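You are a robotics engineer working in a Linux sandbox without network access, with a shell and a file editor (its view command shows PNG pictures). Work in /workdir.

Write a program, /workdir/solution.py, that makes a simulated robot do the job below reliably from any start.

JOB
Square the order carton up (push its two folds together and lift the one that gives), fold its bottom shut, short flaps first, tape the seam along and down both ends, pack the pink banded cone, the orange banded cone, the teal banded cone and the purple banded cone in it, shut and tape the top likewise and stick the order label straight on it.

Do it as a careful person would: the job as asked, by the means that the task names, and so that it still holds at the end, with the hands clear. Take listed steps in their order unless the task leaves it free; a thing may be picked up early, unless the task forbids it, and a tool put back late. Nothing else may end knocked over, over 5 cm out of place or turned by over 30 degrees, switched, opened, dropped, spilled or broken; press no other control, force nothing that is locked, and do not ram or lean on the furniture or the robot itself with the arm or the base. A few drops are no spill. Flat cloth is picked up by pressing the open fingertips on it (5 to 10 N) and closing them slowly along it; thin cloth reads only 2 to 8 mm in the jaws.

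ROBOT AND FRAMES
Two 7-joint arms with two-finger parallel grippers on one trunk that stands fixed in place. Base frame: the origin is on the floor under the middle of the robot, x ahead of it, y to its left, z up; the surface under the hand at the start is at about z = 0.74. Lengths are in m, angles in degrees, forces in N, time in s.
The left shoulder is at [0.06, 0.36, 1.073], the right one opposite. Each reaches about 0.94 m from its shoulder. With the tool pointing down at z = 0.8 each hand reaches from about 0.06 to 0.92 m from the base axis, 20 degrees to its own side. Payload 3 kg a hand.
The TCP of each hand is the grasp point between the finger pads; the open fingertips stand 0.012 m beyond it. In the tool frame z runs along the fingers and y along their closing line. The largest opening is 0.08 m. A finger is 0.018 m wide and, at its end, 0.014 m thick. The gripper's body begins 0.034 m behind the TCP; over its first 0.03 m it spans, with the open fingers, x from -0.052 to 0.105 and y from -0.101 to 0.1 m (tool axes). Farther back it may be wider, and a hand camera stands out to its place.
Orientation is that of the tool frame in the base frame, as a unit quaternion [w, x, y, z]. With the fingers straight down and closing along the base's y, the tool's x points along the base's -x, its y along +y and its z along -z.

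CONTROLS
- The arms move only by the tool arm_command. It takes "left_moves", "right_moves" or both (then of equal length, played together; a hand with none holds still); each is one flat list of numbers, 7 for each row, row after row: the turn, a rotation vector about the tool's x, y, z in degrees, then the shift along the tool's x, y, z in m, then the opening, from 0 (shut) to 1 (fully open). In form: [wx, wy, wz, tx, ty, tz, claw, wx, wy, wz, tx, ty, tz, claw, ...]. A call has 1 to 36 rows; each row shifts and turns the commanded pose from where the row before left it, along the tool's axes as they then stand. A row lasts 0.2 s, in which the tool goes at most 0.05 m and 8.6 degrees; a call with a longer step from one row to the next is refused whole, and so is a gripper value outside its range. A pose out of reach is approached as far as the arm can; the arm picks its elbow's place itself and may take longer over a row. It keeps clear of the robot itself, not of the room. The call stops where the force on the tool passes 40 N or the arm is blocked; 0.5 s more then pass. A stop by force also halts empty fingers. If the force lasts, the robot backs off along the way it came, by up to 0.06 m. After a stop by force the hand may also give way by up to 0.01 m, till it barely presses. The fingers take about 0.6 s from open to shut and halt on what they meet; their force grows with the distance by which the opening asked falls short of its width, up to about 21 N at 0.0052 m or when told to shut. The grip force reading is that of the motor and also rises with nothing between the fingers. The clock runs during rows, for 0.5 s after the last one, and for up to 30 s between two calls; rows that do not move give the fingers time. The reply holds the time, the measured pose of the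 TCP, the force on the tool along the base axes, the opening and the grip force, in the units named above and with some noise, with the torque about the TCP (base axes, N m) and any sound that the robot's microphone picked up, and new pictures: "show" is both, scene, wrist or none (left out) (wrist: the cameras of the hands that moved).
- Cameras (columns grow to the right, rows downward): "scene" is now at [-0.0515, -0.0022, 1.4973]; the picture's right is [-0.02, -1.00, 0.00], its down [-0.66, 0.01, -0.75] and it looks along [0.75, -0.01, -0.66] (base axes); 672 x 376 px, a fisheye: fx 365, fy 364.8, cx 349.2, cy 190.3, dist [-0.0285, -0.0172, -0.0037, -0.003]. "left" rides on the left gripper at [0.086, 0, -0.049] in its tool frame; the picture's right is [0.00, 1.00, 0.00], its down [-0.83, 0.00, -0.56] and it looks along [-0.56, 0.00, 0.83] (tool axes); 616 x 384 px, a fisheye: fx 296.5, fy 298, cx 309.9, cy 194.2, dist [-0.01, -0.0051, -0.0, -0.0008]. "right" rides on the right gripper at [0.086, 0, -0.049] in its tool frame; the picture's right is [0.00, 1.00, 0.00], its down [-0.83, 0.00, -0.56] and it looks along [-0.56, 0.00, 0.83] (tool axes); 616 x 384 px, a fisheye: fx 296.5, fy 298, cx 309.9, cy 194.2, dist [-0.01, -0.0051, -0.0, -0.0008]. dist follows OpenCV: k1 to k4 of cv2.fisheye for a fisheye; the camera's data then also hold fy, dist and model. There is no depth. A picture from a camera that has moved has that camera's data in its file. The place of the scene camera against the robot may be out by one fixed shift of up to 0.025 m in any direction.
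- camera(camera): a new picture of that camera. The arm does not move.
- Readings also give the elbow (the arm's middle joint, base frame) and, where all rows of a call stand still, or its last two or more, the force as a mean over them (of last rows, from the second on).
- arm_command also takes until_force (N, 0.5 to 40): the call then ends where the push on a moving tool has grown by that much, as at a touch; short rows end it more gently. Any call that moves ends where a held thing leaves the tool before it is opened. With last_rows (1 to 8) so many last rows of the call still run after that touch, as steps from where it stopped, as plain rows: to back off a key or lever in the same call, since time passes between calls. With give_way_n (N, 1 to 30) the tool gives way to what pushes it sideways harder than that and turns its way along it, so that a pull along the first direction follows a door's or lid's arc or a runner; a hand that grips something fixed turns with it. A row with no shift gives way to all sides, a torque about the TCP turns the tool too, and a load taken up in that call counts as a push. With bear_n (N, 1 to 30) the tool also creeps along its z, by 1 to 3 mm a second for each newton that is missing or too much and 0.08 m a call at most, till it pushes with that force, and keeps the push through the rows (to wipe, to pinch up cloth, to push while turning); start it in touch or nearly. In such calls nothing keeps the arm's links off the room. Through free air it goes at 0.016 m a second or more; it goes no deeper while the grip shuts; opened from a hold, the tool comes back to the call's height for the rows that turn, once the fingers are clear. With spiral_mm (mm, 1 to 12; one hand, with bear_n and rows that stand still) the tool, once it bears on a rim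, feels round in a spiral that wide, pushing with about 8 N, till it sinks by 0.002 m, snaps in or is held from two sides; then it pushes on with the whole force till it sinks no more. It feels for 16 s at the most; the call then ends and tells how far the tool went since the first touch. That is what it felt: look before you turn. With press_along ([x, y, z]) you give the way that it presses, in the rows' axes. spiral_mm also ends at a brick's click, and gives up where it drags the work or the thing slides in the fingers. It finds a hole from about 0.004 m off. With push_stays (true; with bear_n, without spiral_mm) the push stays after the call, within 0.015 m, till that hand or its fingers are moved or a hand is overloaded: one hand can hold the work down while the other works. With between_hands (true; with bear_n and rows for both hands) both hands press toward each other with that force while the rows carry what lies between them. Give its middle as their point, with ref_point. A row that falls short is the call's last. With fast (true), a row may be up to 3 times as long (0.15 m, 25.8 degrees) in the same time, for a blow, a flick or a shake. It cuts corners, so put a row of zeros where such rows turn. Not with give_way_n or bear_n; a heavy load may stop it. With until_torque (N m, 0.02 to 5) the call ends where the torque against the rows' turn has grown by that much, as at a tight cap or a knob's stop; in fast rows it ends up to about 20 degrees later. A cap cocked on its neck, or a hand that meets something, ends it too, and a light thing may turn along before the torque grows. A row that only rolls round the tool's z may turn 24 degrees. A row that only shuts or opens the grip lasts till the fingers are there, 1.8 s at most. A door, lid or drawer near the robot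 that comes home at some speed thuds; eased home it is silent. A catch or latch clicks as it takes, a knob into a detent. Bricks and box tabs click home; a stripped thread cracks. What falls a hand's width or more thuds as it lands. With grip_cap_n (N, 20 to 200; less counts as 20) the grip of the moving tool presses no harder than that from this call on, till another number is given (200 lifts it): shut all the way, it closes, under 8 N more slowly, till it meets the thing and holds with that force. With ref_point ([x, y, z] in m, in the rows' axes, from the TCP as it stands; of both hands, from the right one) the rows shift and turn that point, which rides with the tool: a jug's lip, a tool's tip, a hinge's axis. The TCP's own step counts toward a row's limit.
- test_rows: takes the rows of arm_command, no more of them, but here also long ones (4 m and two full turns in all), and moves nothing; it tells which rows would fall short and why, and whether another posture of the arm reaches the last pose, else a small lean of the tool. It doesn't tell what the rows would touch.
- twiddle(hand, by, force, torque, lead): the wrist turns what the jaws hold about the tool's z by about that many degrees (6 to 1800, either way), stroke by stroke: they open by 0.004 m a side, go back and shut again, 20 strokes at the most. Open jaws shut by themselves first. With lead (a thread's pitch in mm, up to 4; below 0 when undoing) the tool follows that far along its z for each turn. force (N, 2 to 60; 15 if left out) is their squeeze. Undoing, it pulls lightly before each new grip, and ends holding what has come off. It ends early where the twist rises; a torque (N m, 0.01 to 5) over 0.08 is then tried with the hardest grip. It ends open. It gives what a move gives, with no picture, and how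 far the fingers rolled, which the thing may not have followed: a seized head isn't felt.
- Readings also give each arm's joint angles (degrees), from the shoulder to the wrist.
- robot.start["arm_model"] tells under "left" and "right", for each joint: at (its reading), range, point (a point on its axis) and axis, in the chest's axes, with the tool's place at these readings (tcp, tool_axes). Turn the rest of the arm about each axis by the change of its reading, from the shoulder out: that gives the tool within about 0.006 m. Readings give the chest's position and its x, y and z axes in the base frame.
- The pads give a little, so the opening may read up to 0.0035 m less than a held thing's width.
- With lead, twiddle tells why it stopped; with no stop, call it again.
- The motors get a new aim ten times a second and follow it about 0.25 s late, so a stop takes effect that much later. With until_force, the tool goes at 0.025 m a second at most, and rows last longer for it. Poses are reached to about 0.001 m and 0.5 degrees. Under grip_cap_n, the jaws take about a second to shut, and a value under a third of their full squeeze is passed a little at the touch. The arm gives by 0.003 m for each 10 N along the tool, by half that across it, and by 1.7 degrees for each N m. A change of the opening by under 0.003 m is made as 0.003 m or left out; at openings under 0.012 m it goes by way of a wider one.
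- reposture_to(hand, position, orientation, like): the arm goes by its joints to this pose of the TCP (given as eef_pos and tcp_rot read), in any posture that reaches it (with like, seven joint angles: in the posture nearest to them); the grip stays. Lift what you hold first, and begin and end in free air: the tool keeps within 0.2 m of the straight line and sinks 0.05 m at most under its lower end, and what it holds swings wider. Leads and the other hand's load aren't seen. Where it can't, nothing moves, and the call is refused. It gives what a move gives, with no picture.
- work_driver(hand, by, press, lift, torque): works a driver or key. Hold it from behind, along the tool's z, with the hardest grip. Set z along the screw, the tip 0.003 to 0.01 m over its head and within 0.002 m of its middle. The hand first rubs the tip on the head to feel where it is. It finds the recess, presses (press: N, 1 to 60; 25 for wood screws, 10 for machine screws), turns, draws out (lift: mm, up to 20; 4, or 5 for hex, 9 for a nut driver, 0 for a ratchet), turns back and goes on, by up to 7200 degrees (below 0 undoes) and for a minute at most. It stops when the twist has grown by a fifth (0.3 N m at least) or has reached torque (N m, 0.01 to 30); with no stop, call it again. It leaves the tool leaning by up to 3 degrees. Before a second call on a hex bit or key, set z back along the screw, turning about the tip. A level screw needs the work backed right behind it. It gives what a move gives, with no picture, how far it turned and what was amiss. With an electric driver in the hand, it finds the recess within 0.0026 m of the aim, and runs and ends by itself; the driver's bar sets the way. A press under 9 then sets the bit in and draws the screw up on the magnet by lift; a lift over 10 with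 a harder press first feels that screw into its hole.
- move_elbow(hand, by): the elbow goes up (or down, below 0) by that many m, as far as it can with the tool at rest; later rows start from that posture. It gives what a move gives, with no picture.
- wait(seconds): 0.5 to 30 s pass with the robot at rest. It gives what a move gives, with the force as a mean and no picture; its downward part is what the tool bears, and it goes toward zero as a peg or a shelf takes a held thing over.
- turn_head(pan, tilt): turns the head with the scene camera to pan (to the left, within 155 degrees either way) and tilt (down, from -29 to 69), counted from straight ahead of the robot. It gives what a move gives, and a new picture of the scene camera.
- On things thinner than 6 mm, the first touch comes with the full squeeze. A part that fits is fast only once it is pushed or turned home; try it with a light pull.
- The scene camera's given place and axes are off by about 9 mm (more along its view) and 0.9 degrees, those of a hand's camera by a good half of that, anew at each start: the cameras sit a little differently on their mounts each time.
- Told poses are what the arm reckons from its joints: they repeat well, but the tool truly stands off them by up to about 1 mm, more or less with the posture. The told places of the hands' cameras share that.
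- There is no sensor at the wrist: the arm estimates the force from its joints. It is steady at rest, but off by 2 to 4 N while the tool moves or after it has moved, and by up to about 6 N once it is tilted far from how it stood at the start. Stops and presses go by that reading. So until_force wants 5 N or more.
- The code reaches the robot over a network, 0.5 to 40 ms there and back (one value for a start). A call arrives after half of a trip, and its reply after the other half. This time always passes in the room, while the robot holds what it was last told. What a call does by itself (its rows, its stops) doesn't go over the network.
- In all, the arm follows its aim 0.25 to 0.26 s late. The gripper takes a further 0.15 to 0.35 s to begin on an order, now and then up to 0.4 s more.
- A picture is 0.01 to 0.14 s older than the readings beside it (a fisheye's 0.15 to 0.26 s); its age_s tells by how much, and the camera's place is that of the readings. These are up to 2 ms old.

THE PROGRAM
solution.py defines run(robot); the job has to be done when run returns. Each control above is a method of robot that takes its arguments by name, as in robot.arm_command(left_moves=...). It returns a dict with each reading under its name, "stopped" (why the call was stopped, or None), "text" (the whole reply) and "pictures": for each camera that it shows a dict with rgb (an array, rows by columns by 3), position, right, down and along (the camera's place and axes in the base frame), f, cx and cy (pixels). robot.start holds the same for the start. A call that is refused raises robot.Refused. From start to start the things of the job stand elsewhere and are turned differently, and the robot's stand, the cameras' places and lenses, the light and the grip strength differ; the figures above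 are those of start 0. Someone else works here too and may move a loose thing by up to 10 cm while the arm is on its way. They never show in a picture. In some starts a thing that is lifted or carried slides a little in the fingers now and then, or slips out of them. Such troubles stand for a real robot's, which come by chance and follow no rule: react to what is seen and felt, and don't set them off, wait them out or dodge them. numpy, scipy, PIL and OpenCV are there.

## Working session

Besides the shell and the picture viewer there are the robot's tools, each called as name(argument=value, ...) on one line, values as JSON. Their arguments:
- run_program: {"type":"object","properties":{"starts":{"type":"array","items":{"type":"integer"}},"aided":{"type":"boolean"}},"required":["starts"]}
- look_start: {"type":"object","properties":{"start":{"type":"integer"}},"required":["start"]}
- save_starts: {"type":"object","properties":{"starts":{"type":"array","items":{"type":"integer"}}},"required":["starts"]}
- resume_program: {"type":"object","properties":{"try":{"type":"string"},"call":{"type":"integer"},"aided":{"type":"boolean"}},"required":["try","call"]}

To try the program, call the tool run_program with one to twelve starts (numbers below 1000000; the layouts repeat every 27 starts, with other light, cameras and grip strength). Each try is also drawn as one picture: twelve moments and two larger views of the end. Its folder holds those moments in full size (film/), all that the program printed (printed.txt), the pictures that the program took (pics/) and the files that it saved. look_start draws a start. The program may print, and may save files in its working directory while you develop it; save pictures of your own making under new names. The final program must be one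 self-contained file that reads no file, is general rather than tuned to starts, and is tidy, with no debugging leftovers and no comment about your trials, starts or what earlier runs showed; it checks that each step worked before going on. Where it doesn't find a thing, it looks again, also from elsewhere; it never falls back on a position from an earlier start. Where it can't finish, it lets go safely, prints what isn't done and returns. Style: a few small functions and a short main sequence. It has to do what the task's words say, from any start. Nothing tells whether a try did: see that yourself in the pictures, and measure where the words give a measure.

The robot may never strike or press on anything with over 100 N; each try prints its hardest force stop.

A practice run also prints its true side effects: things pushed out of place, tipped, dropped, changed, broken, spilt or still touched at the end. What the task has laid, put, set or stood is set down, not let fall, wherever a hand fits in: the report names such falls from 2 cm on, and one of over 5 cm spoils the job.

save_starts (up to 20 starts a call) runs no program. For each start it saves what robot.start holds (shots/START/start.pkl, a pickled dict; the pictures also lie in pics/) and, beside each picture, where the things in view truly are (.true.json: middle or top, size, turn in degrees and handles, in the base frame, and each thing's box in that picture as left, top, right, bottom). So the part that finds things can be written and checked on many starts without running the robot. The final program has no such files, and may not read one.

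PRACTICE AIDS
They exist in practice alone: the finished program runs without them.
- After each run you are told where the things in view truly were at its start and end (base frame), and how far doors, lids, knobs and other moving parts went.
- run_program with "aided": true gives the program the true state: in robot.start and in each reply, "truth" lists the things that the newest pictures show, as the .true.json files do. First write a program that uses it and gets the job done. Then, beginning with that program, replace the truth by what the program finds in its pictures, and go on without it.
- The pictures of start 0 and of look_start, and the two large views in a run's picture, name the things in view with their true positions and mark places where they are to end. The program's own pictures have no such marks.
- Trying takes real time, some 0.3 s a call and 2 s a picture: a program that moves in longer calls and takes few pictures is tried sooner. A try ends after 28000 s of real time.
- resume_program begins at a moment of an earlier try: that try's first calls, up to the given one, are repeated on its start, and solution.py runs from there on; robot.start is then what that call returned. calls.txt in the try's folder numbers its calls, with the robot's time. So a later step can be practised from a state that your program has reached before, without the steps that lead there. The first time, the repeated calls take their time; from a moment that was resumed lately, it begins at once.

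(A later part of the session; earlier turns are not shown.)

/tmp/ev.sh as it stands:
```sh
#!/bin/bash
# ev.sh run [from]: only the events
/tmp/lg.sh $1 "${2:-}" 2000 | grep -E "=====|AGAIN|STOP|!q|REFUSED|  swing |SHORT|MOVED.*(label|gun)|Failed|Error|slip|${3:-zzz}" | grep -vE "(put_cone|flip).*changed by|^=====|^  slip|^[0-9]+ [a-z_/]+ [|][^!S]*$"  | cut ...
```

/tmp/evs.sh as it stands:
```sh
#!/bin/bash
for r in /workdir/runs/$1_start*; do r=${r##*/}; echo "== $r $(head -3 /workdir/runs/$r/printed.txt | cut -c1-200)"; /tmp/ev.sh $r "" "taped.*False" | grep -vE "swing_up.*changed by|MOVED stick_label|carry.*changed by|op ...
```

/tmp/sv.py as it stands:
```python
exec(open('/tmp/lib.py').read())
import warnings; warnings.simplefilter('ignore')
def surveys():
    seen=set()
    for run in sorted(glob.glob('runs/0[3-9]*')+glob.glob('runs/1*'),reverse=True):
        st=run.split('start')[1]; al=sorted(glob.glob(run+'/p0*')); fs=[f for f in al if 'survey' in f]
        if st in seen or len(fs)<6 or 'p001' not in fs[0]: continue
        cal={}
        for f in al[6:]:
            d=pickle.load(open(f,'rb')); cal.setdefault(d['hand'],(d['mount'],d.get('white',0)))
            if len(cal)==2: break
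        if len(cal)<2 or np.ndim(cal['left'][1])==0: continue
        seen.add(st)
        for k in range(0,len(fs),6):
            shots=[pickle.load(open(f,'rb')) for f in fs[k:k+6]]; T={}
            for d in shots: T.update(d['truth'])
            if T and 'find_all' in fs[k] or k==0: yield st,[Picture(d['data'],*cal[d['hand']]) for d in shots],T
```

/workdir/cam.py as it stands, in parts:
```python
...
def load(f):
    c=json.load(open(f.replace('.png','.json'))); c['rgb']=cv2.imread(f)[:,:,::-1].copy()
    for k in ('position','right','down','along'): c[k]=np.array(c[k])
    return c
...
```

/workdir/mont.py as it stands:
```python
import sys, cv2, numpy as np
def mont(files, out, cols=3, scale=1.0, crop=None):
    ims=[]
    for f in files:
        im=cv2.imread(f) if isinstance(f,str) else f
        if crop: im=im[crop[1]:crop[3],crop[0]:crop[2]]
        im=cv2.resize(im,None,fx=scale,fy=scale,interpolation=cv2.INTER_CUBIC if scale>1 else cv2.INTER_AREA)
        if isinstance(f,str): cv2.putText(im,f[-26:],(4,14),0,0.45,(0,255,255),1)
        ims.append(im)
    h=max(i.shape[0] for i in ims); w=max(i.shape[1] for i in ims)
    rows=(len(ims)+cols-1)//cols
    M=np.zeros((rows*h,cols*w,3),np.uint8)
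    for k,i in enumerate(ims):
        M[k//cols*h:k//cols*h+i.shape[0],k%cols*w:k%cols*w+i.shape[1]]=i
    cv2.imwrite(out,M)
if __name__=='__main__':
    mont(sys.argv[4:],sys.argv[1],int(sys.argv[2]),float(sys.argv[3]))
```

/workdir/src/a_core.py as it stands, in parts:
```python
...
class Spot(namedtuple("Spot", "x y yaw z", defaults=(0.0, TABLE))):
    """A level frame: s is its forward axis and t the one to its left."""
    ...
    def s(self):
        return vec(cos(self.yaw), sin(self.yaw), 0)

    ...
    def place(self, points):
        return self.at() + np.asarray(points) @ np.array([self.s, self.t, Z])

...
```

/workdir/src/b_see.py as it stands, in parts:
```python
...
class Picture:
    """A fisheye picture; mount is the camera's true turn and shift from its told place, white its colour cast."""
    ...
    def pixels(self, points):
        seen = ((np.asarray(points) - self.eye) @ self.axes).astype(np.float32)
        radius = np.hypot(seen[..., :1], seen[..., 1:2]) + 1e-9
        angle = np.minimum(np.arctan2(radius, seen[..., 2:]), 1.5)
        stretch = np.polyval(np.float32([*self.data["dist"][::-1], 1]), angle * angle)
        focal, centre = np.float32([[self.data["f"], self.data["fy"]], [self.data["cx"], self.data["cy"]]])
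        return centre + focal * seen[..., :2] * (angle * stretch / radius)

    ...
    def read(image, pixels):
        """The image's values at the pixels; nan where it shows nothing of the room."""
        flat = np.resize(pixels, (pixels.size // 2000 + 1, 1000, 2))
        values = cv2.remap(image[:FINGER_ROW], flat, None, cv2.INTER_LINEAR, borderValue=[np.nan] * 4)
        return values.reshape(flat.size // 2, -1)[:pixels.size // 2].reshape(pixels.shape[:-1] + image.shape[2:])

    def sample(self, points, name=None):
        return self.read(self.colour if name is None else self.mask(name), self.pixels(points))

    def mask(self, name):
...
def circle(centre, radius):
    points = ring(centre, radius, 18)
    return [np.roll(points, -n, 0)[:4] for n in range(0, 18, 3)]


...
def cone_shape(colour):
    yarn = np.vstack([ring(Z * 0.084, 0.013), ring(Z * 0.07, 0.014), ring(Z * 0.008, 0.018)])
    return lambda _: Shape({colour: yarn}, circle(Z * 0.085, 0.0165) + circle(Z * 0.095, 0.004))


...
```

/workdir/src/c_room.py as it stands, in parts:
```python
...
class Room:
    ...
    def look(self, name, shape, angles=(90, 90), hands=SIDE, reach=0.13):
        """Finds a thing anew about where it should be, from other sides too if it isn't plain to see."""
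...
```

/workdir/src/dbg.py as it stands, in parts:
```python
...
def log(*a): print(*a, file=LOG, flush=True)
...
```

```bash
cd /workdir; /tmp/evs.sh 111 12; python3 - <<'E'
import glob,re,numpy as np
# label: how well the left hand met it
for f in sorted(glob.glob('/workdir/runs/11[01]_*/log.txt')):
    L=open(f).read(); L=L[L.index('===== label'):]
    print(f.split('/')[3], re.findall(r'fit stick_label/look.*white (\S+) .* guess (\S+)',L), len(re.findall('SHORT',L)), len(re.findall('STOP',L)), len(re.findall('shove',L)))
E
```

```text
== 111_start3018 
== 111_start3019 
== 111_start3020 
  swing right [ 35.  -5.  44. 163. 110. 159.  82.] got [-42. -57.  70. 130.   0.  51. -30.]
== 111_start3021 
== 111_start3022 
== 111_start3023 
AGAIN the orange cone could not be stood aside
== 111_start3031 
  SHORT fly/clear left h row 4 (row 4: the arm is stretched; short by 0.039 m and 0.0 degrees)
  SHORT fly/clear left h row 3 (row 3: the arm is stretched; short by 0.021 m and 0.0 degrees)
  SHORT fly/clear left h row 6 (row 6: the arm is stretched; short by 0.009 m and 0.0 degrees)
== 111_start3034 
110_start3002 [('517,51,4.8', '512,50,5.1')] 0 0 4
110_start3009 [('443,-26,0.4', '436,-26,0.6')] 2 0 4
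110_start3010 [('447,101,0.5', '440,102,0.8')] 0 0 4
110_start3011 [('572,49,11.4', '568,49,11.0')] 0 0 4
110_start3012 [('505,23,0.8', '502,26,0.8')] 0 0 4
110_start3013 [('560,19,11.6', '556,19,13.8')] 0 0 0
110_start3014 [('532,47,8.1', '525,47,7.8')] 0 0 4
110_start3015 [('438,76,-0.0', '434,77,0.3')] 0 0 4
110_start3016 [('617,1,17.7', '610,1,17.6')] 1 0 0
110_start3017 [('505,-9,19.1', '503,-10,18.3')] 0 0 0
111_start3018 [('491,3,9.3', '487,2,9.4')] 0 0 4
111_start3019 [('501,-16,-0.4', '498,-15,-0.1')] 0 0 4
111_start3020 [('473,107,4.1', '467,106,4.2')] 0 0 4
111_start3021 [('568,79,9.0', '565,82,8.4')] 0 0 4
111_start3022 [('512,-45,4.8', '510,-44,5.0')] 0 0 0
111_start3023 [('453,92,0.9', '448,93,1.0')] 0 0 4
111_start3031 [('613,-17,20.8', '609,-15,20.7')] 1 0 0
111_start3034 [('480,104,5.1', '477,105,5.2')] 0 0 4
```

```bash
cd /workdir && python3 - <<'E'
import pickle,glob
from PIL import Image
im=Image.new('RGB',(1232,768))
f=glob.glob('runs/111_start3020/p002_*.pkl')[0]
fs=sorted(glob.glob('runs/111_start3020/p*_*.pkl'))
im.paste(Image.fromarray(pickle.load(open(fs[4],'rb'))['data']['rgb']),(0,0))
im.paste(Image.fromarray(pickle.load(open([x for x in fs if 'take_label' in x][0],'rb'))['data']['rgb']),(616,0))
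im.paste(Image.open('start0/pics/000_scene.png').crop((200,40,508,232)).resize((616,384),Image.LANCZOS),(0,384))
im.paste(Image.fromarray(pickle.load(open(fs[-1],'rb'))['data']['rgb']),(616,384))
im.save('v/a.png')
E
```

```text
(no output)
```

View /workdir/v/a.png

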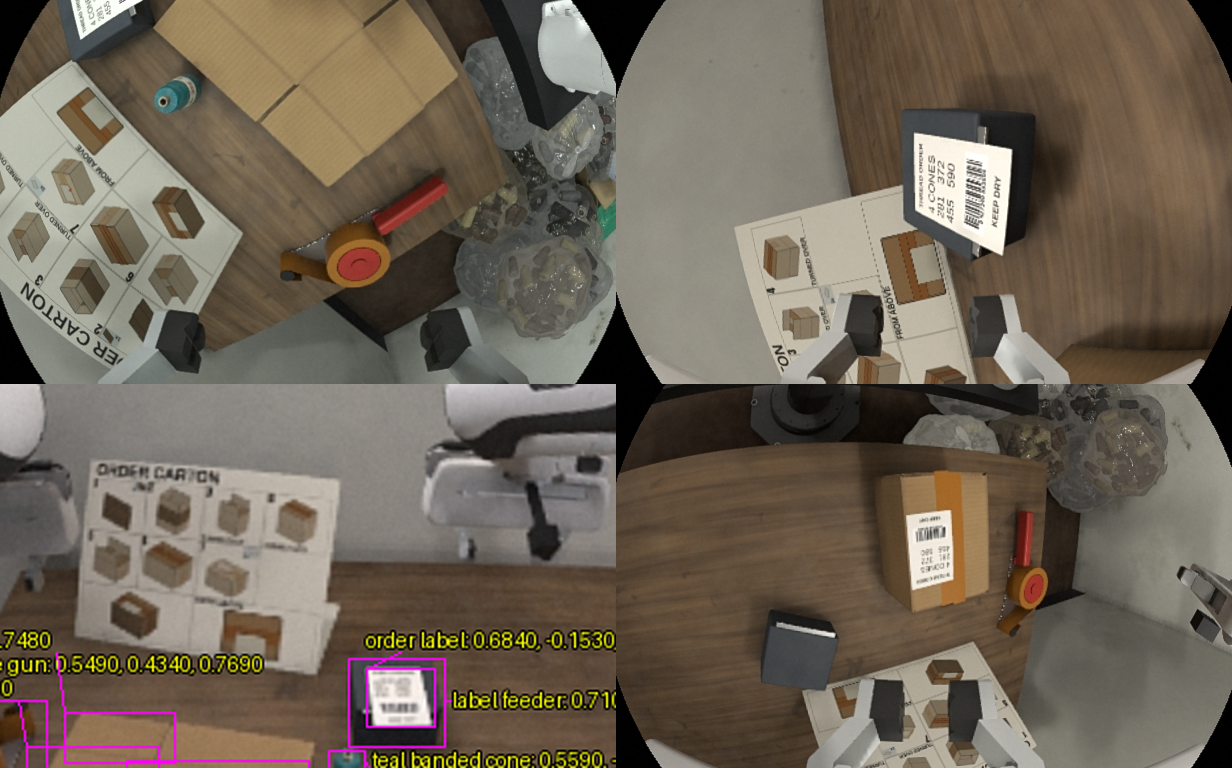

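```bash
cd /workdir && grep -n -B12 -A8 "AGAIN the orange" runs/111_start3023/log.txt | cut -c1-170; sed -n '141p' src/c_room.py; sed -n '106p;174p;195p' src/d_paths.py
```

```text
26-[54 82] pick_cone/approach | r 419,-236,880 e0,0,0 a0 F2,1,1 o68 
27-  fit pick_cone/approach [11] orange 418,-236,-36.0 a0 c0.46 s0.73 guess 419,-236,-36.0
28-  fit approach/look [12, 13] orange 419,-236,-41.0 a90 c0.73 s0.78 guess 419,-236,-36.0
29-[70 102] pick_cone/approach | r 420,-236,879 e0,0,-1 a0 F1,1,2 o68 
30-  fit pick_cone/approach [14] orange 418,-236,-41.0 a0 c0.46 s0.70 guess 419,-236,-41.0
31-  fit approach/look [15, 16] orange 419,-236,-81.0 a90 c0.72 s0.78 guess 419,-236,-41.0
32-[86 121] pick_cone/approach | r 419,-236,880 e0,0,0 a0 F2,0,1 o68 
33-  fit pick_cone/approach [17] orange 418,-235,-81.0 a0 c0.43 s0.73 guess 419,-236,-81.0
34-  fit approach/look [18, 19] orange 419,-236,-85.0 a90 c0.72 s0.77 guess 419,-236,-81.0
35-[102 140] pick_cone/approach | r 419,-236,879 e-1,0,-1 a0 F1,1,1 o68 
36-  fit pick_cone/approach [20] orange 418,-236,-85.0 a0 c0.47 s0.73 guess 419,-236,-85.0
37-  fit approach/look [21, 22] orange 419,-235,-82.3 a90 c0.73 s0.77 guess 419,-236,-85.0
38:AGAIN the orange cone could not be stood aside
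39-[142 196] recover_cone/overhead | r 420,-251,1042 e0,0,0 a1 F2,1,1 o80 
40-  fit cone_attempts/recover_cone [29, 30] orange white 419,-221,-84.9 a0 c0.18 s0.43 guess 420,-240,0.0
41-[148 206] pick_cone/approach | r 420,-240,880 e0,0,-1 a0 F1,2,2 o68 
42-  fit pick_cone/approach [31] orange 418,-235,0.0 a0 c0.51 s0.70 guess 420,-240,0.0
43-[151 211] pick_cone/lift_cone | r 418,-236,815 e0,0,0 a0 F1,1,1 o68 
44-[152 212] pick_cone/lift_cone | r 418,-236,815 e0,0,0 a0 F2,0,2 o34 
45-[153 213] pick_cone/lift_cone | r 418,-235,930 e0,0,0 a0 F2,1,0 o34 
46-[154 216] clear_bench/put_cone | r 416,-601,935 e1,-1,0 a0 F0,3,2 o34 
            tips, wrists = (spread_out(np.array([point - back * axes[:, 2] for point, axes in path]), tries) for back in (0, 0.207))
GUN = np.vstack([ring(ROLLER + Z * z, 0.012, 4) for z in (-0.03, 0.03)] + [ring(vec(0.077, -0.026, z), 0.056) for z in (-0.03, 0.03)]
LIFTING = Need(joined(*[clasp(height, gap, -180) for height, gap in ((0.155, 0.025), (0.117, 0.025), (0.117, 0))]), BOX, (-12, 20))
    return Need(paths, np.vstack([start.place(thin), start.place(wide) + 0.06 * Z, wide + 0.06 * Z, square.place(BOX)]), (-35, -10))
```

```bash
cd /workdir && cat /tmp/lib.py; python3 - <<'E'
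import sys,pickle,glob,re,numpy as np
from PIL import Image
exec(''.join(open('/workdir/src/%s.py'%n).read() for n in ('a_core','b_see','c_room')))
def load(run,n):
    d=pickle.load(open(glob.glob('runs/%s/p%03d_*.pkl'%(run,n))[0],'rb')); return Picture(d['data'],d['mount'],d['white'])
p=load('111_start3023',11); rgb=np.array(p.data['rgb']).copy()
pts=Spot(.418,-.236).place(cone_shape('orange')(0).patches['orange']); px=p.pixels(pts)
im=Image.new('RGB',(1232,384))
u,v=px.mean(0).astype(int)
m=(np.dstack([p.mask('orange')]*3)*255).astype('uint8')
for i,a in enumerate((rgb,m)):
    b=np.array(Image.fromarray(a).crop((u-103,v-64,u+103,v+64)).resize((616,384)))
    for q in px: cv2.circle(b,(int((q[0]-u+103)*3),int((q[1]-v+64)*3)),2,(0,255,0),-1)
    im.paste(Image.fromarray(b),(616*i,0))
im.save('v/a.png')
c=p.sample(pts); print(np.round(np.degrees(np.arctan2(c[:,2]-c[:,1],c[:,0]-c[:,1]))), np.round(np.hypot(c[:,2]-c[:,1],c[:,0]-c[:,1]),2), np.round(p.sample(pts,'orange'),1), rgb[int(px[0,1]),int(px[0,0])], sep='\n')
C={}
for f in glob.glob('runs/*/log.txt'):
    for m in re.finditer(r'fit pick_cone/approach \[(\d+)\] (\w+) \S+ a0 c([\d.]+) s([\d.]+)',open(f).read()):
        C.setdefault(m[2],[]).append((float(m[3]),float(m[4]),f.split('/')[1],int(m[1])))
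for k,v in C.items():
    v.sort(); print(k,len(v),np.percentile([a[0] for a in v],[1,5,25,50]),[a for a in v if a[1]>.55][:9])
E
```

```text
import pickle, glob, sys, time, os
os.chdir('/workdir'); sys.path.append('/workdir')
for f in sorted(glob.glob('/workdir/src/[a-z]_*.py')): exec(compile(open(f).read(), f, 'exec'))
np.set_printoptions(precision=4, suppress=True, linewidth=200)
from mont import mont

def loadp(f, b=None):
    d = pickle.load(open(f, 'rb')); h = d['hand']; p = Picture(d['data'], d['mount'] if b is None else b.mount[h], d.get('white', 0) if b is None else b.white[h]); p.truth = d['truth']; p.hand = h; return p
class Fake:
    def __init__(s): s.mount = {h: np.zeros(6) for h in SIDE}; s.white = {}
def bgr(a): return np.ascontiguousarray(np.clip(np.nan_to_num(a), 0, 255).astype(np.uint8)[..., ::-1])
def draw(p, items, k=1):
    im = cv2.resize(bgr(p.data['rgb']), None, fx=k, fy=k, interpolation=cv2.INTER_CUBIC)
    for shape, spot in items:
        for l in shape.lines: cv2.polylines(im, [np.int32(((p.pixels(spot.place(l)) + .5) * k - .5) * 16)], False, (0, 255, 0), 1, cv2.LINE_AA, 4)
    return im
[-26. -61. -32. -28. -29. -38. -36. -25. -26. -40. -28. -47. -46. -37.
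 -36. -51. -41. -38. -51. -51. -40. -39. -37. -39.]
[0.43 0.34 0.41 0.52 0.56 0.87 0.77 0.46 0.46 0.29 0.43 1.13 1.12 0.87
 0.79 1.28 0.89 0.89 1.29 0.18 0.83 0.84 0.74 0.55]
[0.  0.  0.  0.7 1.  0.9 0.9 0.  0.  0.  0.  0.5 0.3 1.  1.  0.  0.9 1.
 0.  0.  1.  1.  1.  0.6]
[165 112  92]
orange 242 [0.3769 0.5205 0.62   0.66  ] [(0.43, 0.73, '111_start3023', 17), (0.46, 0.7, '111_start3023', 14), (0.46, 0.73, '111_start3023', 11), (0.47, 0.73, '111_start3023', 20), (0.49, 0.69, '083_start145', 7), (0.49, 0.71, '111_start3023', 8), (0.51, 0.7, '111_start3023', 31), (0.51, 0.74, '090_start215', 8), (0.52, 0.7, '083_start145', 11)]
purple 236 [0.519 0.645 0.76  0.79 ] [(0.47, 0.68, '082_start126', 7), (0.61, 0.73, '100_start213', 8), (0.62, 0.64, '076_start131', 7), (0.62, 0.65, '082_start131', 7), (0.62, 0.67, '065_start101', 9), (0.62, 0.68, '074_start101', 9), (0.62, 0.74, '090_start213', 8), (0.63, 0.67, '071_start101', 9), (0.63, 0.68, '089_start206', 7)]
pink 240 [0.3578 0.75   0.8    0.825 ] [(0.69, 0.66, '076_start123', 49), (0.72, 0.66, '094_start1002', 50), (0.73, 0.65, '074_start105', 9), (0.73, 0.65, '076_start130', 7), (0.74, 0.67, '100_start2017', 7), (0.75, 0.67, '068_start103', 7), (0.75, 0.67, '071_start103', 7), (0.75, 0.67, '095_start2017', 7), (0.75, 0.68, '074_start103', 7)]
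teal 242 [0.5905 0.75   0.82   0.83  ] [(0.71, 0.67, '110_start3016', 25), (0.71, 0.68, '090_start235', 10), (0.72, 0.69, '094_start1002', 10), (0.72, 0.71, '088_start192', 10), (0.73, 0.71, '101_start3000', 16), (0.73, 0.72, '095_start2002', 17), (0.75, 0.66, '065_start103', 10), (0.75, 0.66, '111_start3019', 10), (0.75, 0.68, '089_start208', 10)]
```

View /workdir/v/a.png

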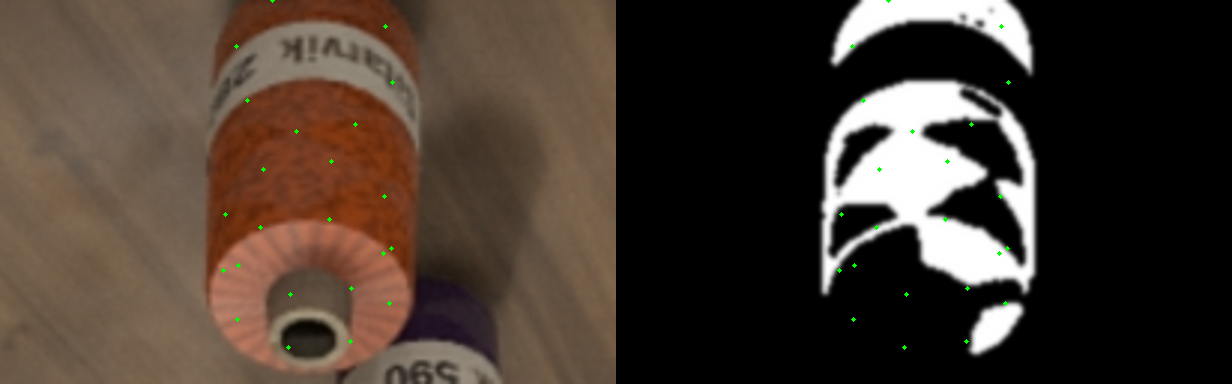

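```bash
cd /workdir && ls && cat mk.sh && wc -l src/*.py && cat src/c_room.py
```

```text
__pycache__
cam.py
dev
last.sh
mk.sh
mont.py
pics
runs
shots
solution.py
src
start0
tab.py
truth0.pkl
v
#!/bin/bash
cd /workdir; cat "$@" > solution.py; python3 -m py_compile solution.py
  285 src/a_core.py
  311 src/b_see.py
  179 src/c_room.py
  195 src/d_paths.py
   90 src/dbg.py
  278 src/e_steps.py
  324 src/f_seal.py
   47 src/g_main.py
    3 src/t1.py
 1712 total


# ---------------------------------------------------------------- the room

CONES = ("pink", "orange", "teal", "purple")
SEARCH = {"edge": (table_shape, (0.42, 0, 0), (0.18, 0, 0)), "leaflet": (leaflet_shape, (0.85, 0.1, 0), (0.22, 0.3, 25)),
          "gun": (gun_shape(1), (0.72, 0.3, 0), (0.25, 0.3, 40)), "label": (label_shape, (0.68, -0.1, 0), (0.27, 0.4, 45)),
          "carton": (lambda _: lying_shape(2), (0.6, 0.1, 0), (0.25, 0.3, 45)),
          **{colour: (cone_shape(colour), (0.6, -0.1, 0), (0.35, 0.65, 0)) for colour in CONES}}
# Boxes (s, s, t, t, z, z) to keep out of; those that end under the table's top count only for the carton's footprint.
BLOCKS = {"edge": [(-1, -0.045, -2, 2, -1, -0.04)], "leaflet": [(0, 0.3, -0.21, 0.21, -1, 0.268)],
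          "gun": [(-0.295, -0.15, 0.01, 0.06, -1, 0.046), (-0.16, -0.05, 0.004, 0.114, -1, 0.058),
                  (-0.06, 0.012, -0.012, 0.04, -1, 0.058)],
          "label": [(-0.034, 0.086, -0.059, 0.059, -1, 0.076), (-0.057, 0, -0.038, 0.038, 0.065, 0.076),
                    (-0.057, 0, -0.038, 0.038, -1, -0.04)],
          "open carton": [(-0.11, 0.11, -0.08, 0.08, -1, 0.123), (-0.135, 0.135, -0.14, 0.14, 0.135, 0.195)],
          **{colour: [(-0.021, 0.021, -0.021, 0.021, -1, 0.095)] for colour in CONES}}
LANES = {"gun": (-0.215, -0.15, -0.075, 0.14, -1, -0.04), "label": (-0.2, -0.04, -0.11, 0.06, -1, -0.04)}    # to take them by
HAND = np.vstack([lattice((-0.01, 0.01), (-0.056, 0.056), TIP), lattice((-0.024, 0.024), np.linspace(-0.1, 0.1, 7), -0.034),
                  lattice([-0.052], (-0.035, 0, 0.035), -0.045), lattice((0.055, 0.086), (-0.025, 0.025), -0.049),
                  lattice([0.105], (-0.025, 0.025), -0.067), ring(-0.13 * Z, 0.05, 6), ring(-0.22 * Z, 0.06, 6)])


def clear_fit(fit):
    return fit.cover > 0.5 and fit.sharpness > 0.33


def swept(paths, body=HAND):
    return np.vstack([point + body @ axes.T for path in paths.values() for point, axes in path])


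class Room:
    """Where each thing was last seen, and the search for places with room to work."""

    def __init__(self, bot):
        self.bot, self.spots, self.pictures, self.angle, self.gun_place = bot, {}, [], 0, None

    def survey(self, shift):
        """Takes pictures of the whole table, from three sides with each hand; the first ones also calibrate the cameras."""
        bot, views, shots = self.bot, {}, []
        for hand, side in SIDE.items():
            eyes = [((0.43, 0.25, 1.27), (0.64, 0.22), X), ((0.55, 0.42, 1.2), (0.58, 0.15), -Y * side),
                    ((0.5, 0.12, 1.16), (0.62, 0.32), X * 0.6 + Y * side * 0.8)]
            views[hand] = [view_pose((vec(*eye) + shift) * [1, side, 1], (vec(*target, TABLE) + shift) * [1, side, 1], down)
                           for eye, target, down in (eyes if side > 0 else [eyes[0], eyes[2], eyes[1]])]
        bot.fly(views, claw=1)
        for poses in zip(*views.values()):
            bot.move(dict(zip(views, poses)))
            shots += [(hand, bot.picture(hand).data) for hand in SIDE]
        if not self.spots:
            calibrate(bot, shots)
        self.pictures = [Picture(data, bot.mount[hand], bot.white[hand]) for hand, data in shots]

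    def surveys(self, what):
        """Surveys, each from other places, to be left once what is looked for is found."""
        for shift in (vec(0, 0, 0), vec(0.08, 0.1, 0), vec(-0.04, 0.05, 0.03)):
            yield self.survey(shift)
        raise Failed(what + " could not be found")

    def find_all(self):
        for _ in self.surveys("some of the things"):
            fits = {name: locate(self.pictures, *search) for name, search in SEARCH.items() if name not in self.spots}
            self.spots.update({name: fit.spot for name, fit in fits.items() if clear_fit(fit)})
            if len(self.spots) == len(SEARCH):
                self.gun_place = self.spots["gun"]
                return

    def blotches(self, colour, what):
        """For each survey that shows the colour, where on the table most of it is."""
        grid = level_grid(TABLE + 0.03, 0.01, ys=(-0.9, 0.6))
        for _ in self.surveys(what):
            seen = blur(sum(np.sqrt(blur(np.nan_to_num(picture.sample(grid, colour)), 1.5)) for picture in self.pictures), 1)
            if seen.max() > 1.2:
                yield Spot(*grid.reshape(-1, 3)[seen.argmax(), :2])

    def search_gun(self):
        """Looks all over the table for the gun that was lost, and tells on which side it lies."""
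        for blotch in self.blotches("red", "the tape gun"):
            fits = {side: locate(self.pictures, gun_shape(side), blotch, (0.28, 0.28, 180)) for side in (1, -1)}
            side = max(fits, key=lambda side: fits[side].cover + fits[side].sharpness)
            if clear_fit(fits[side]):
                self.spots["gun"] = fits[side].spot
                return side

    def overhead(self, spot, height):
        """Two pictures of a spot from above with the right hand."""
        views = [view_pose(spot.at(z=height) + Y * aside, spot.at() - Y * 0.03, -Y) for aside in (-0.05, 0.05)]
        self.bot.fly({"right": views})
        pictures = [self.bot.picture("right")]
        self.bot.move({"right": views[1]})
        return pictures + [self.bot.picture("right")]

    def look(self, name, shape, angles=(90, 90), hands=SIDE, reach=0.13):
        """Finds a thing anew about where it should be, from other sides too if it isn't plain to see."""
        guess, pictures = self.spots[name], []
        for back, aside in ((0.08, 0.22), (0.0, 0.3), (0.18, 0.16)):
            self.bot.fly({hand: view_pose(vec(guess.x - back, np.clip(guess.y + aside * SIDE[hand], -0.55, 0.55), 1.25),
                                          vec(guess.x + 0.06, guess.y, 0.85), X) for hand in hands})
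            pictures += [self.bot.picture(hand) for hand in hands]
            fit = len(pictures) > 1 and locate(pictures, shape, guess, (reach, reach, 40), angles)
            if fit and clear_fit(fit):
                self.spots[name], self.pictures, self.angle = fit.spot, pictures, fit.angle
                return fit
        raise Failed("the " + name + " is not to be seen as it should be")

    def approach(self, name, shape, hand, hover):
        """Takes the hand to hover(spot) over a thing and follows it till it is seen to stay there."""
        for _ in range(5):
            spot = self.spots[name]
            self.bot.move({hand: hover(spot)})
            fit = locate([self.bot.picture(hand)], shape, spot, (0.12, 0.12, 0 if name in CONES else 30))
            if not clear_fit(fit):
                self.look(name, shape, hands=[hand], reach=0.25)
                self.bot.fly({hand: hover(self.spots[name])})
                continue
            self.spots[name] = fit.spot
            if fit.spot.near(spot, 0.008, 4):
                return fit.spot
        raise Failed("the " + name + " doesn't stay in sight")

    def gaps(self, points, without=(), lane=None):
        """For each block that stands on the table, how near the points (last axis but one) come to it."""
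        gaps = []
        for name, blocks in BLOCKS.items():
            if name in self.spots and name not in without:
                s, t, z = np.moveaxis(self.spots[name].local(points).astype(np.float32), -1, 0)
                if name == "leaflet":
                    s = s - LEAFLET_SLOPE * np.maximum(z, 0)
                gaps += [reduce(np.maximum, (s0 - s, s - s1, t0 - t, t - t1, z0 - z, z - z1)).min(-1)
                         for s0, s1, t0, t1, z0, z1 in (blocks + [LANES[name]] if name == lane else blocks)]
        return np.array(gaps)

    def crowding(self, tries, body, without=(), lane=None):
        """How tight it is for the body's points at each try: about 1 where something touches."""
        return np.exp(np.minimum(-self.gaps(spread_out(body, tries), without, lane) / 0.009, 5)).sum(0)

    def strain(self, tries, paths):
        """How near the paths at each try come to the arms' reach, near or far, or to the other shoulder: about 1 at the limit."""
        cost = 0
        for hand, path in paths.items():
            tips, wrists = (spread_out(np.array([point - back * axes[:, 2] for point, axes in path]), tries) for back in (0, 0.207))
            shoulder = self.bot.arms[hand].points[1]
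            arms, fingers = wrists - shoulder, (tips - wrists) / 0.207
            reach = np.hypot((arms * fingers).sum(-1), np.linalg.norm(np.cross(arms, fingers), axis=-1) - 0.088)
            across = np.linalg.norm(wrists[..., :2] - shoulder[:2] * [1, -1], axis=-1)
            beyond = np.max([0.222 - reach, reach - 0.725, 0.17 - wrists[..., 0], 0.215 - across], (0, 2))
            cost += np.exp(np.minimum(beyond / 0.015, 5))
        return cost

    def tightness(self, pose, colour):
        """How hard it is for the right hand to be at a pose on the cone of that colour."""
        gap = self.gaps(pose[0] + HAND @ pose[1].T, [colour, "edge"]).min()
        over = {"right": [(pose[0] * [1, 1, 0] + Z * 0.19, pose[1])]}
        return round(np.exp(-min(gap, 0.02) / 0.009) + self.strain(np.zeros((1, 4)), over)[0], 1)

    def plan(self, need, wish):
        """The spot near the wished one that best meets a need, and the cost of any spot."""
        body = np.unique(np.round(np.vstack([need.body, swept(need.paths)]) / 0.004), axis=0) * 0.004

        def cost(tries):
            total = self.crowding(tries, body, CONES, need.takes) + self.strain(tries, need.paths)
            total += 0.3 * ((tries[:, 2] - np.mean(need.yaws)) / np.ptp(need.yaws) * 2) ** 4
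            return total + np.linalg.norm((tries[:, :3] - wish[:3]) / [0.5, 0.5, 150], axis=1)

        best = anneal(lambda tries, _: -cost(tries), vec(0.38, -0.2, need.yaws[0], 0), vec(0.7, 0.21, need.yaws[1], 0), 4000)
        return Spot(*best[:3]), lambda spot: cost(vec(*spot[:3], 0)[None])[0]

    def route(self, body, start, goal):
        """Spots on the way from start to goal, bent so that the body slides clear of everything."""
        line, parts = np.array(between(start, goal, 10))[:, None], np.linspace(0.1, 1, 10)[:, None, None]

        def ways(bends):
            return line + 4 * parts * (1 - parts) * bends

        def score(bends, _):
            tight = self.crowding(ways(bends).reshape(-1, 4), body).reshape(10, -1).mean(0)
            return -tight - np.linalg.norm(bends / [0.5, 0.5, 150, 1], axis=1)

        return [Spot(*way[0]) for way in ways(anneal(score, -vec(0.1, 0.1, 20, 0), vec(0.1, 0.1, 20, 0), 500))]
```

```bash
cd /workdir && grep -n "HUES" -A6 src/b_see.py | head -60; awk 'length>130 {print FILENAME": "FNR": "length}' src/[a-z]_*.py; grep -n "def recover_cone" -B2 -A50 src/e_steps.py; cat /tmp/ed.py; cat /tmp/sw.py
```

```text
5:HUES = {"pink": (14, 11, 0.3), "orange": (-34, 11, 0.5), "teal": (182, 35, 0.15), "purple": (48, 24, 0.14),
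6-        "red": (-7, 11, 0.4), "tape": (-60, 12, 0.55), "card": (-62, 9, 0.3), "wood": (-46, 9, 0.15)}
7-WOOD = vec(4.88, 4.67, 4.44)     # log of the table's colour in neutral light
8-FINGER_ROW = 292                 # the fingers hide what is below this row of a hand's picture
9-
10-
11-def blur(image, width):
--
52:            if name in HUES:
53:                middle, width, least = HUES[name]
54-                mask = (np.abs((hue - middle + 180) % 360 - 180) < width) & (depth > least)
55-            else:
56-                mask = (depth < 0.2) & (green > WOOD[1] + 0.25 if name == "white" else green < WOOD[1] + 0.25)
57-            self.layers[name] = blur(mask, 0.8)
58-        return self.layers[name]
59-
src/c_room.py: 141: 132
src/d_paths.py: 106: 133
src/d_paths.py: 174: 131
src/d_paths.py: 195: 132
73-
74-
75:def recover_cone(room, colour):
76-    """Finds a cone that was lost. If it lies on its side, takes it from above and stands it up on a free place.
77-
78-    Where there is no room for that grasp, it is first laid in the open with another."""
79-    bot, ways = room.bot, fallen_ways()
80-    for _ in attempts("the %s cone could not be stood up again" % colour, 6):
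81-        spot = room.spots[colour] = next(room.blotches(colour, "the %s cone" % colour))
82-        lying, _, cover, _ = locate(room.overhead(spot, 0.38), fallen_shape(colour), spot, (0.08, 0.08, 180))
83-        if cover < 0.75:
84-            return
85-        hold, last, stands = ways.pop(np.argmin([room.tightness(lying.pose(way[0]), colour) - 0.4 * way[2] for way in ways]))
86-        ends = [place.shifted(turn=turn) for place in free_places(room)[:6] for turn in (75, 55, 95)]
87-        end = min(ends, key=lambda end: sum(room.tightness(end.shifted(s).pose(last), colour) for s in (-0.03, 0, 0.03)))
88-        with suppress(Failed):
89-            bot.fly(lying.paths({"right": [raised(hold, 0.2), hold]}), claw=0.85)
90-            bot.move({"right": lying.pose(raised(hold, 0.09))})
91-            lift_cone(bot, lying.pose(hold))
92-            bot.fly(end.paths({"right": [raised(last, 0.2), last]}))
93-            put_cone(bot, end.pose(last), 0.14)
94-            room.spots[colour] = end._replace(yaw=0)
95-            if stands:
96-                return
97-
98-
99-def cone_attempts(room, colour, what):
100-    """Tries at a step with a cone, which is looked for anew after each one that fails."""
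101-    for attempt in attempts("the %s cone could not be %s" % (colour, what), 5):
102-        if attempt:
103-            recover_cone(room, colour)
104-        yield attempt
105-
106-
107-def clear_bench(room):
108-    """Stands the cones aside, out of the way of the work on the carton."""
109-    choices = [rot(Z, turn) @ frame(-Z, -X) for turn in (0, 30, -30, 60, -60, 90, -90)]
110-    choices += [rot(Z, turn) @ slanted(X, 62, -X) for turn in (25, 0, 50)] + [slanted(-X, 68, -X)]
111-    places, colours = free_places(room), [colour for colour in CONES if room.spots[colour].y > ASIDE]
112-    must(len(places) >= len(colours), "there is no room to stand the cones aside")
113-    for colour, place in zip(sorted(colours, key=lambda colour: room.spots[colour].x + room.spots[colour].y), places):
114-        for _ in cone_attempts(room, colour, "stood aside"):
115-            with suppress(Failed):
116-                axes = pick_cone(room, colour, 0.075, choices, place)
117-                put_cone(room.bot, (place.at(z=0.075), axes), 0.12)
118-                room.spots[colour] = place
119-                break
120-
121-
122-def slide_flat(room):
123-    """Slides the flat carton, under both hands' fingertips, to where its folds can be reached."""
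124-    bot = room.bot
125-    for attempt in attempts("the flat carton could not be slid into the open", 6):
def ed(f,*pairs):
    s=open('/workdir/src/'+f).read()
    for a,b in zip(pairs[::2],pairs[1::2]):
        assert s.count(a)==1,(s.count(a),a)
        s=s.replace(a,b)
    open('/workdir/src/'+f,'w').write(s)
def redef(f,name,new):
    import re
    s=open('/workdir/src/'+f).read(); m=re.search(r'^( *)def %s\(.*\n(?:(?:\1 .*)?\n)*'%name,s,re.M); assert m,name
    tail=m.group(0)[len(m.group(0).rstrip('\n')):]
    open('/workdir/src/'+f,'w').write(s[:m.start()]+new.strip('\n')+tail+s[m.end():])
import os; os.environ['OMP_NUM_THREADS']=os.environ['OPENBLAS_NUM_THREADS']='1'
exec(open('/tmp/sv.py').read()); cv2.setNumThreads(1)
_n=__name__; __name__='x'; exec(open('/tmp/p1.py').read()); __name__=_n
S=list(surveys()); names=sys.argv[1:] or list(SEARCH)
def one(i):
    st,ps,T=S[i]; out={}
    for n in names:
        f=locate(ps,*SEARCH[n]); t=R[str(int(st)%27)][n]
        out[n]=[np.hypot(f.spot.x-t[0],f.spot.y-t[1])*1000,abs(f.spot.yaw-t[2]),f.cover,f.sharpness]
    for p in ps: p.layers={}
    return out
with multiprocessing.Pool(2) as P: O=P.map(one,range(len(S)),1)
print(len(S))
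for n in names:
    v=np.array([o[n] for o in O]); print(n,'err med %.1f max %.1f yaw %.1f cover %.2f sharp %.2f'%(np.median(v[:,0]),v[:,0].max(),v[:,1].max(),v[:,2].min(),v[:,3].min()),[(S[i][0],np.round(v[i],2).tolist()) for i in range(len(S)) if v[i,0]>12 or v[i,2]<.5 or v[i,3]<.3])
```

```bash
cd /workdir && sed -n 100,110p src/d_paths.py; sed -n 168,195p src/d_paths.py; cat src/g_main.py; cat src/t1.py
```

```text
HUB = vec(0.0772, -0.027, -0.0246)    # and the middle of its roll's upper face
PRYING = 0.00035                 # the jaws open by this for each degree that the handle is twisted between them
WAY_IN = [(0.03, 0.06, 0, 0.14), (-0.06, 0.04, 0, 0.04), (-0.135, 0.03, -3), (-0.135, -0.05, -3)]
NEAR_END = [(-0.12, -depth, -3) for depth in (0.05, 0.03, 0.01)]    # the roller's places and leans on the end walls
FAR_END = [(0.12, -depth, 58) for depth in (0.012, 0.031, 0.05)]
DROOP = 14                       # the gun's weight turns it in the jaws, by up to twice this
GUN = np.vstack([ring(ROLLER + Z * z, 0.012, 4) for z in (-0.03, 0.03)] + [ring(vec(0.077, -0.026, z), 0.056) for z in (-0.03, 0.03)]
                + [lattice((-0.11, -0.06), (-0.012, 0.012), 0)]) @ rot(Y, DROOP)


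def roller_pose(top, s, z, lean, t=0.0, slide=0.0, droop=DROOP, pry=0.0):
BOX = footprint(corners(90, 0))
FLAT = np.vstack(rectangle((-0.135, 0.135), (-0.183, 0.183), 0) + [lattice((-0.07, 0, 0.07), np.linspace(-0.12, 0.12, 5), 0)])
STANDING = Spot(0, 0.03, 0, 0).paths({"right": pinch_path(29, -1) + stand_path(29, -1)[::4]})    # opening moves it to the left
OPENING = Need(joined(fold_paths(2, 0.01), fold_paths(86, 0), STANDING),
               np.vstack([FLAT, lattice((-0.11, 0.09), (-0.07, 0.17), -0.05), vec(-0.02, -0.19, -0.05)]), (-50, 28))
LABELLING = Need(joined({"right": lay_path(), "left": [dab_pose(0.04)]}, high_clasp(UPRIGHT, 0.025)), BOX, (-15, 25), "label")
LIFTING = Need(joined(*[clasp(height, gap, -180) for height, gap in ((0.155, 0.025), (0.117, 0.025), (0.117, 0))]), BOX, (-12, 20))
LOWERING = Need(joined(clasp(0.08, 0.025), clasp(0.08, 0)), BOX, (-12, 20))


def sealing(top):
    first = 0 if top == INVERTED else -55
    gun = {"left": [roller_pose(top, *place) for place in (*WAY_IN[::3], (-0.1, 0.01, 12))]
           + [roller_pose(top, 0.125, -0.05, 58, droop=droop) for droop in (DROOP, 2 * DROOP)]}
    flaps = pair(raised(short_pose(top, first / 2, 1, 0.012), 0.035), long_pose(top, first, 1, 0.015))
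    return Need(joined(gun, flaps), np.vstack([BOX, swept(gun, GUN)]), (-4, 24), "gun")


SQUARING_TURN = 15               # the carton is turned to the right by this much while it is squared


def squaring():
    """In the frame that has the squared carton's diagonal along t."""
    start, square = Spot(0, 0, SQUARING_TURN, 0), Spot(0, 0, 90 - diagonal(90)[1], 0)
    thin, wide = (Spot(0, 0, 90 - diagonal(angle)[1], 0).place(footprint(corners(angle, 0))) for angle in (22, 125))
    paths = joined(start.paths(pair(corner_pose(22, 0.04))), pair(corner_pose(80, 0.04)),
                   square.paths(pair(raised(short_pose(INVERTED, 0, 1, 0.012), 0.035), short_pose(INVERTED, 170, 1))))
    return Need(paths, np.vstack([start.place(thin), start.place(wide) + 0.06 * Z, wide + 0.06 * Z, square.place(BOX)]), (-35, -10))


# ---------------------------------------------------------------- the job

def begin_bottom(room):
    """The short flaps keep the carton square while it is taken to where it can be taped."""
    fold_short(room, INVERTED)
    bring(room, sealing(INVERTED), INVERTED, shut=False)


def pack_all(room):
    for colour, place in zip(CONES, PLACES):
        pack(room, colour, place)


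def let_go(room):
    """Lays the gun down if it is in the hand, opens both hands and takes them up."""
    bot = room.bot
    bot.pinning = None
    put_gun(room)
    bot.shift(dict.fromkeys(SIDE, 0 * Z), claw=0.6)
    bot.clear()


STEPS = (("find the things", Room.find_all),
         ("stand the cones aside", clear_bench),
         ("open the carton out", open_out),
         ("stand it up", stand_up),
         ("square it", square_up),
         ("fold the short bottom flaps", begin_bottom),
         ("shut and tape the bottom", lambda room: seal(room, INVERTED)),
         ("turn the carton over", turn_over),
         ("open its top wide", splay),
         ("pack the cones", pack_all),
         ("shut and tape the top", lambda room: seal(room, UPRIGHT)),
         ("stick the label on", stick_label))


def run(robot):
    room = Room(Bot(robot))
    for number, (_, step) in enumerate(STEPS):
        try:
            step(room)
        except (Failed, robot.Refused) as trouble:
            print("Stopped: %s. Not done: %s." % (trouble, ", ".join(name for name, _ in STEPS[number:])))
            break
    let_go(room)
KEYS = 'find bench open stand square short bottom flip splay pack top label'.split()
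STEPS = [(k, f) for k, (_, f) in zip(KEYS, STEPS)] + [('end', let_go)]
def run(robot): dev_run(robot, STEPS)
```

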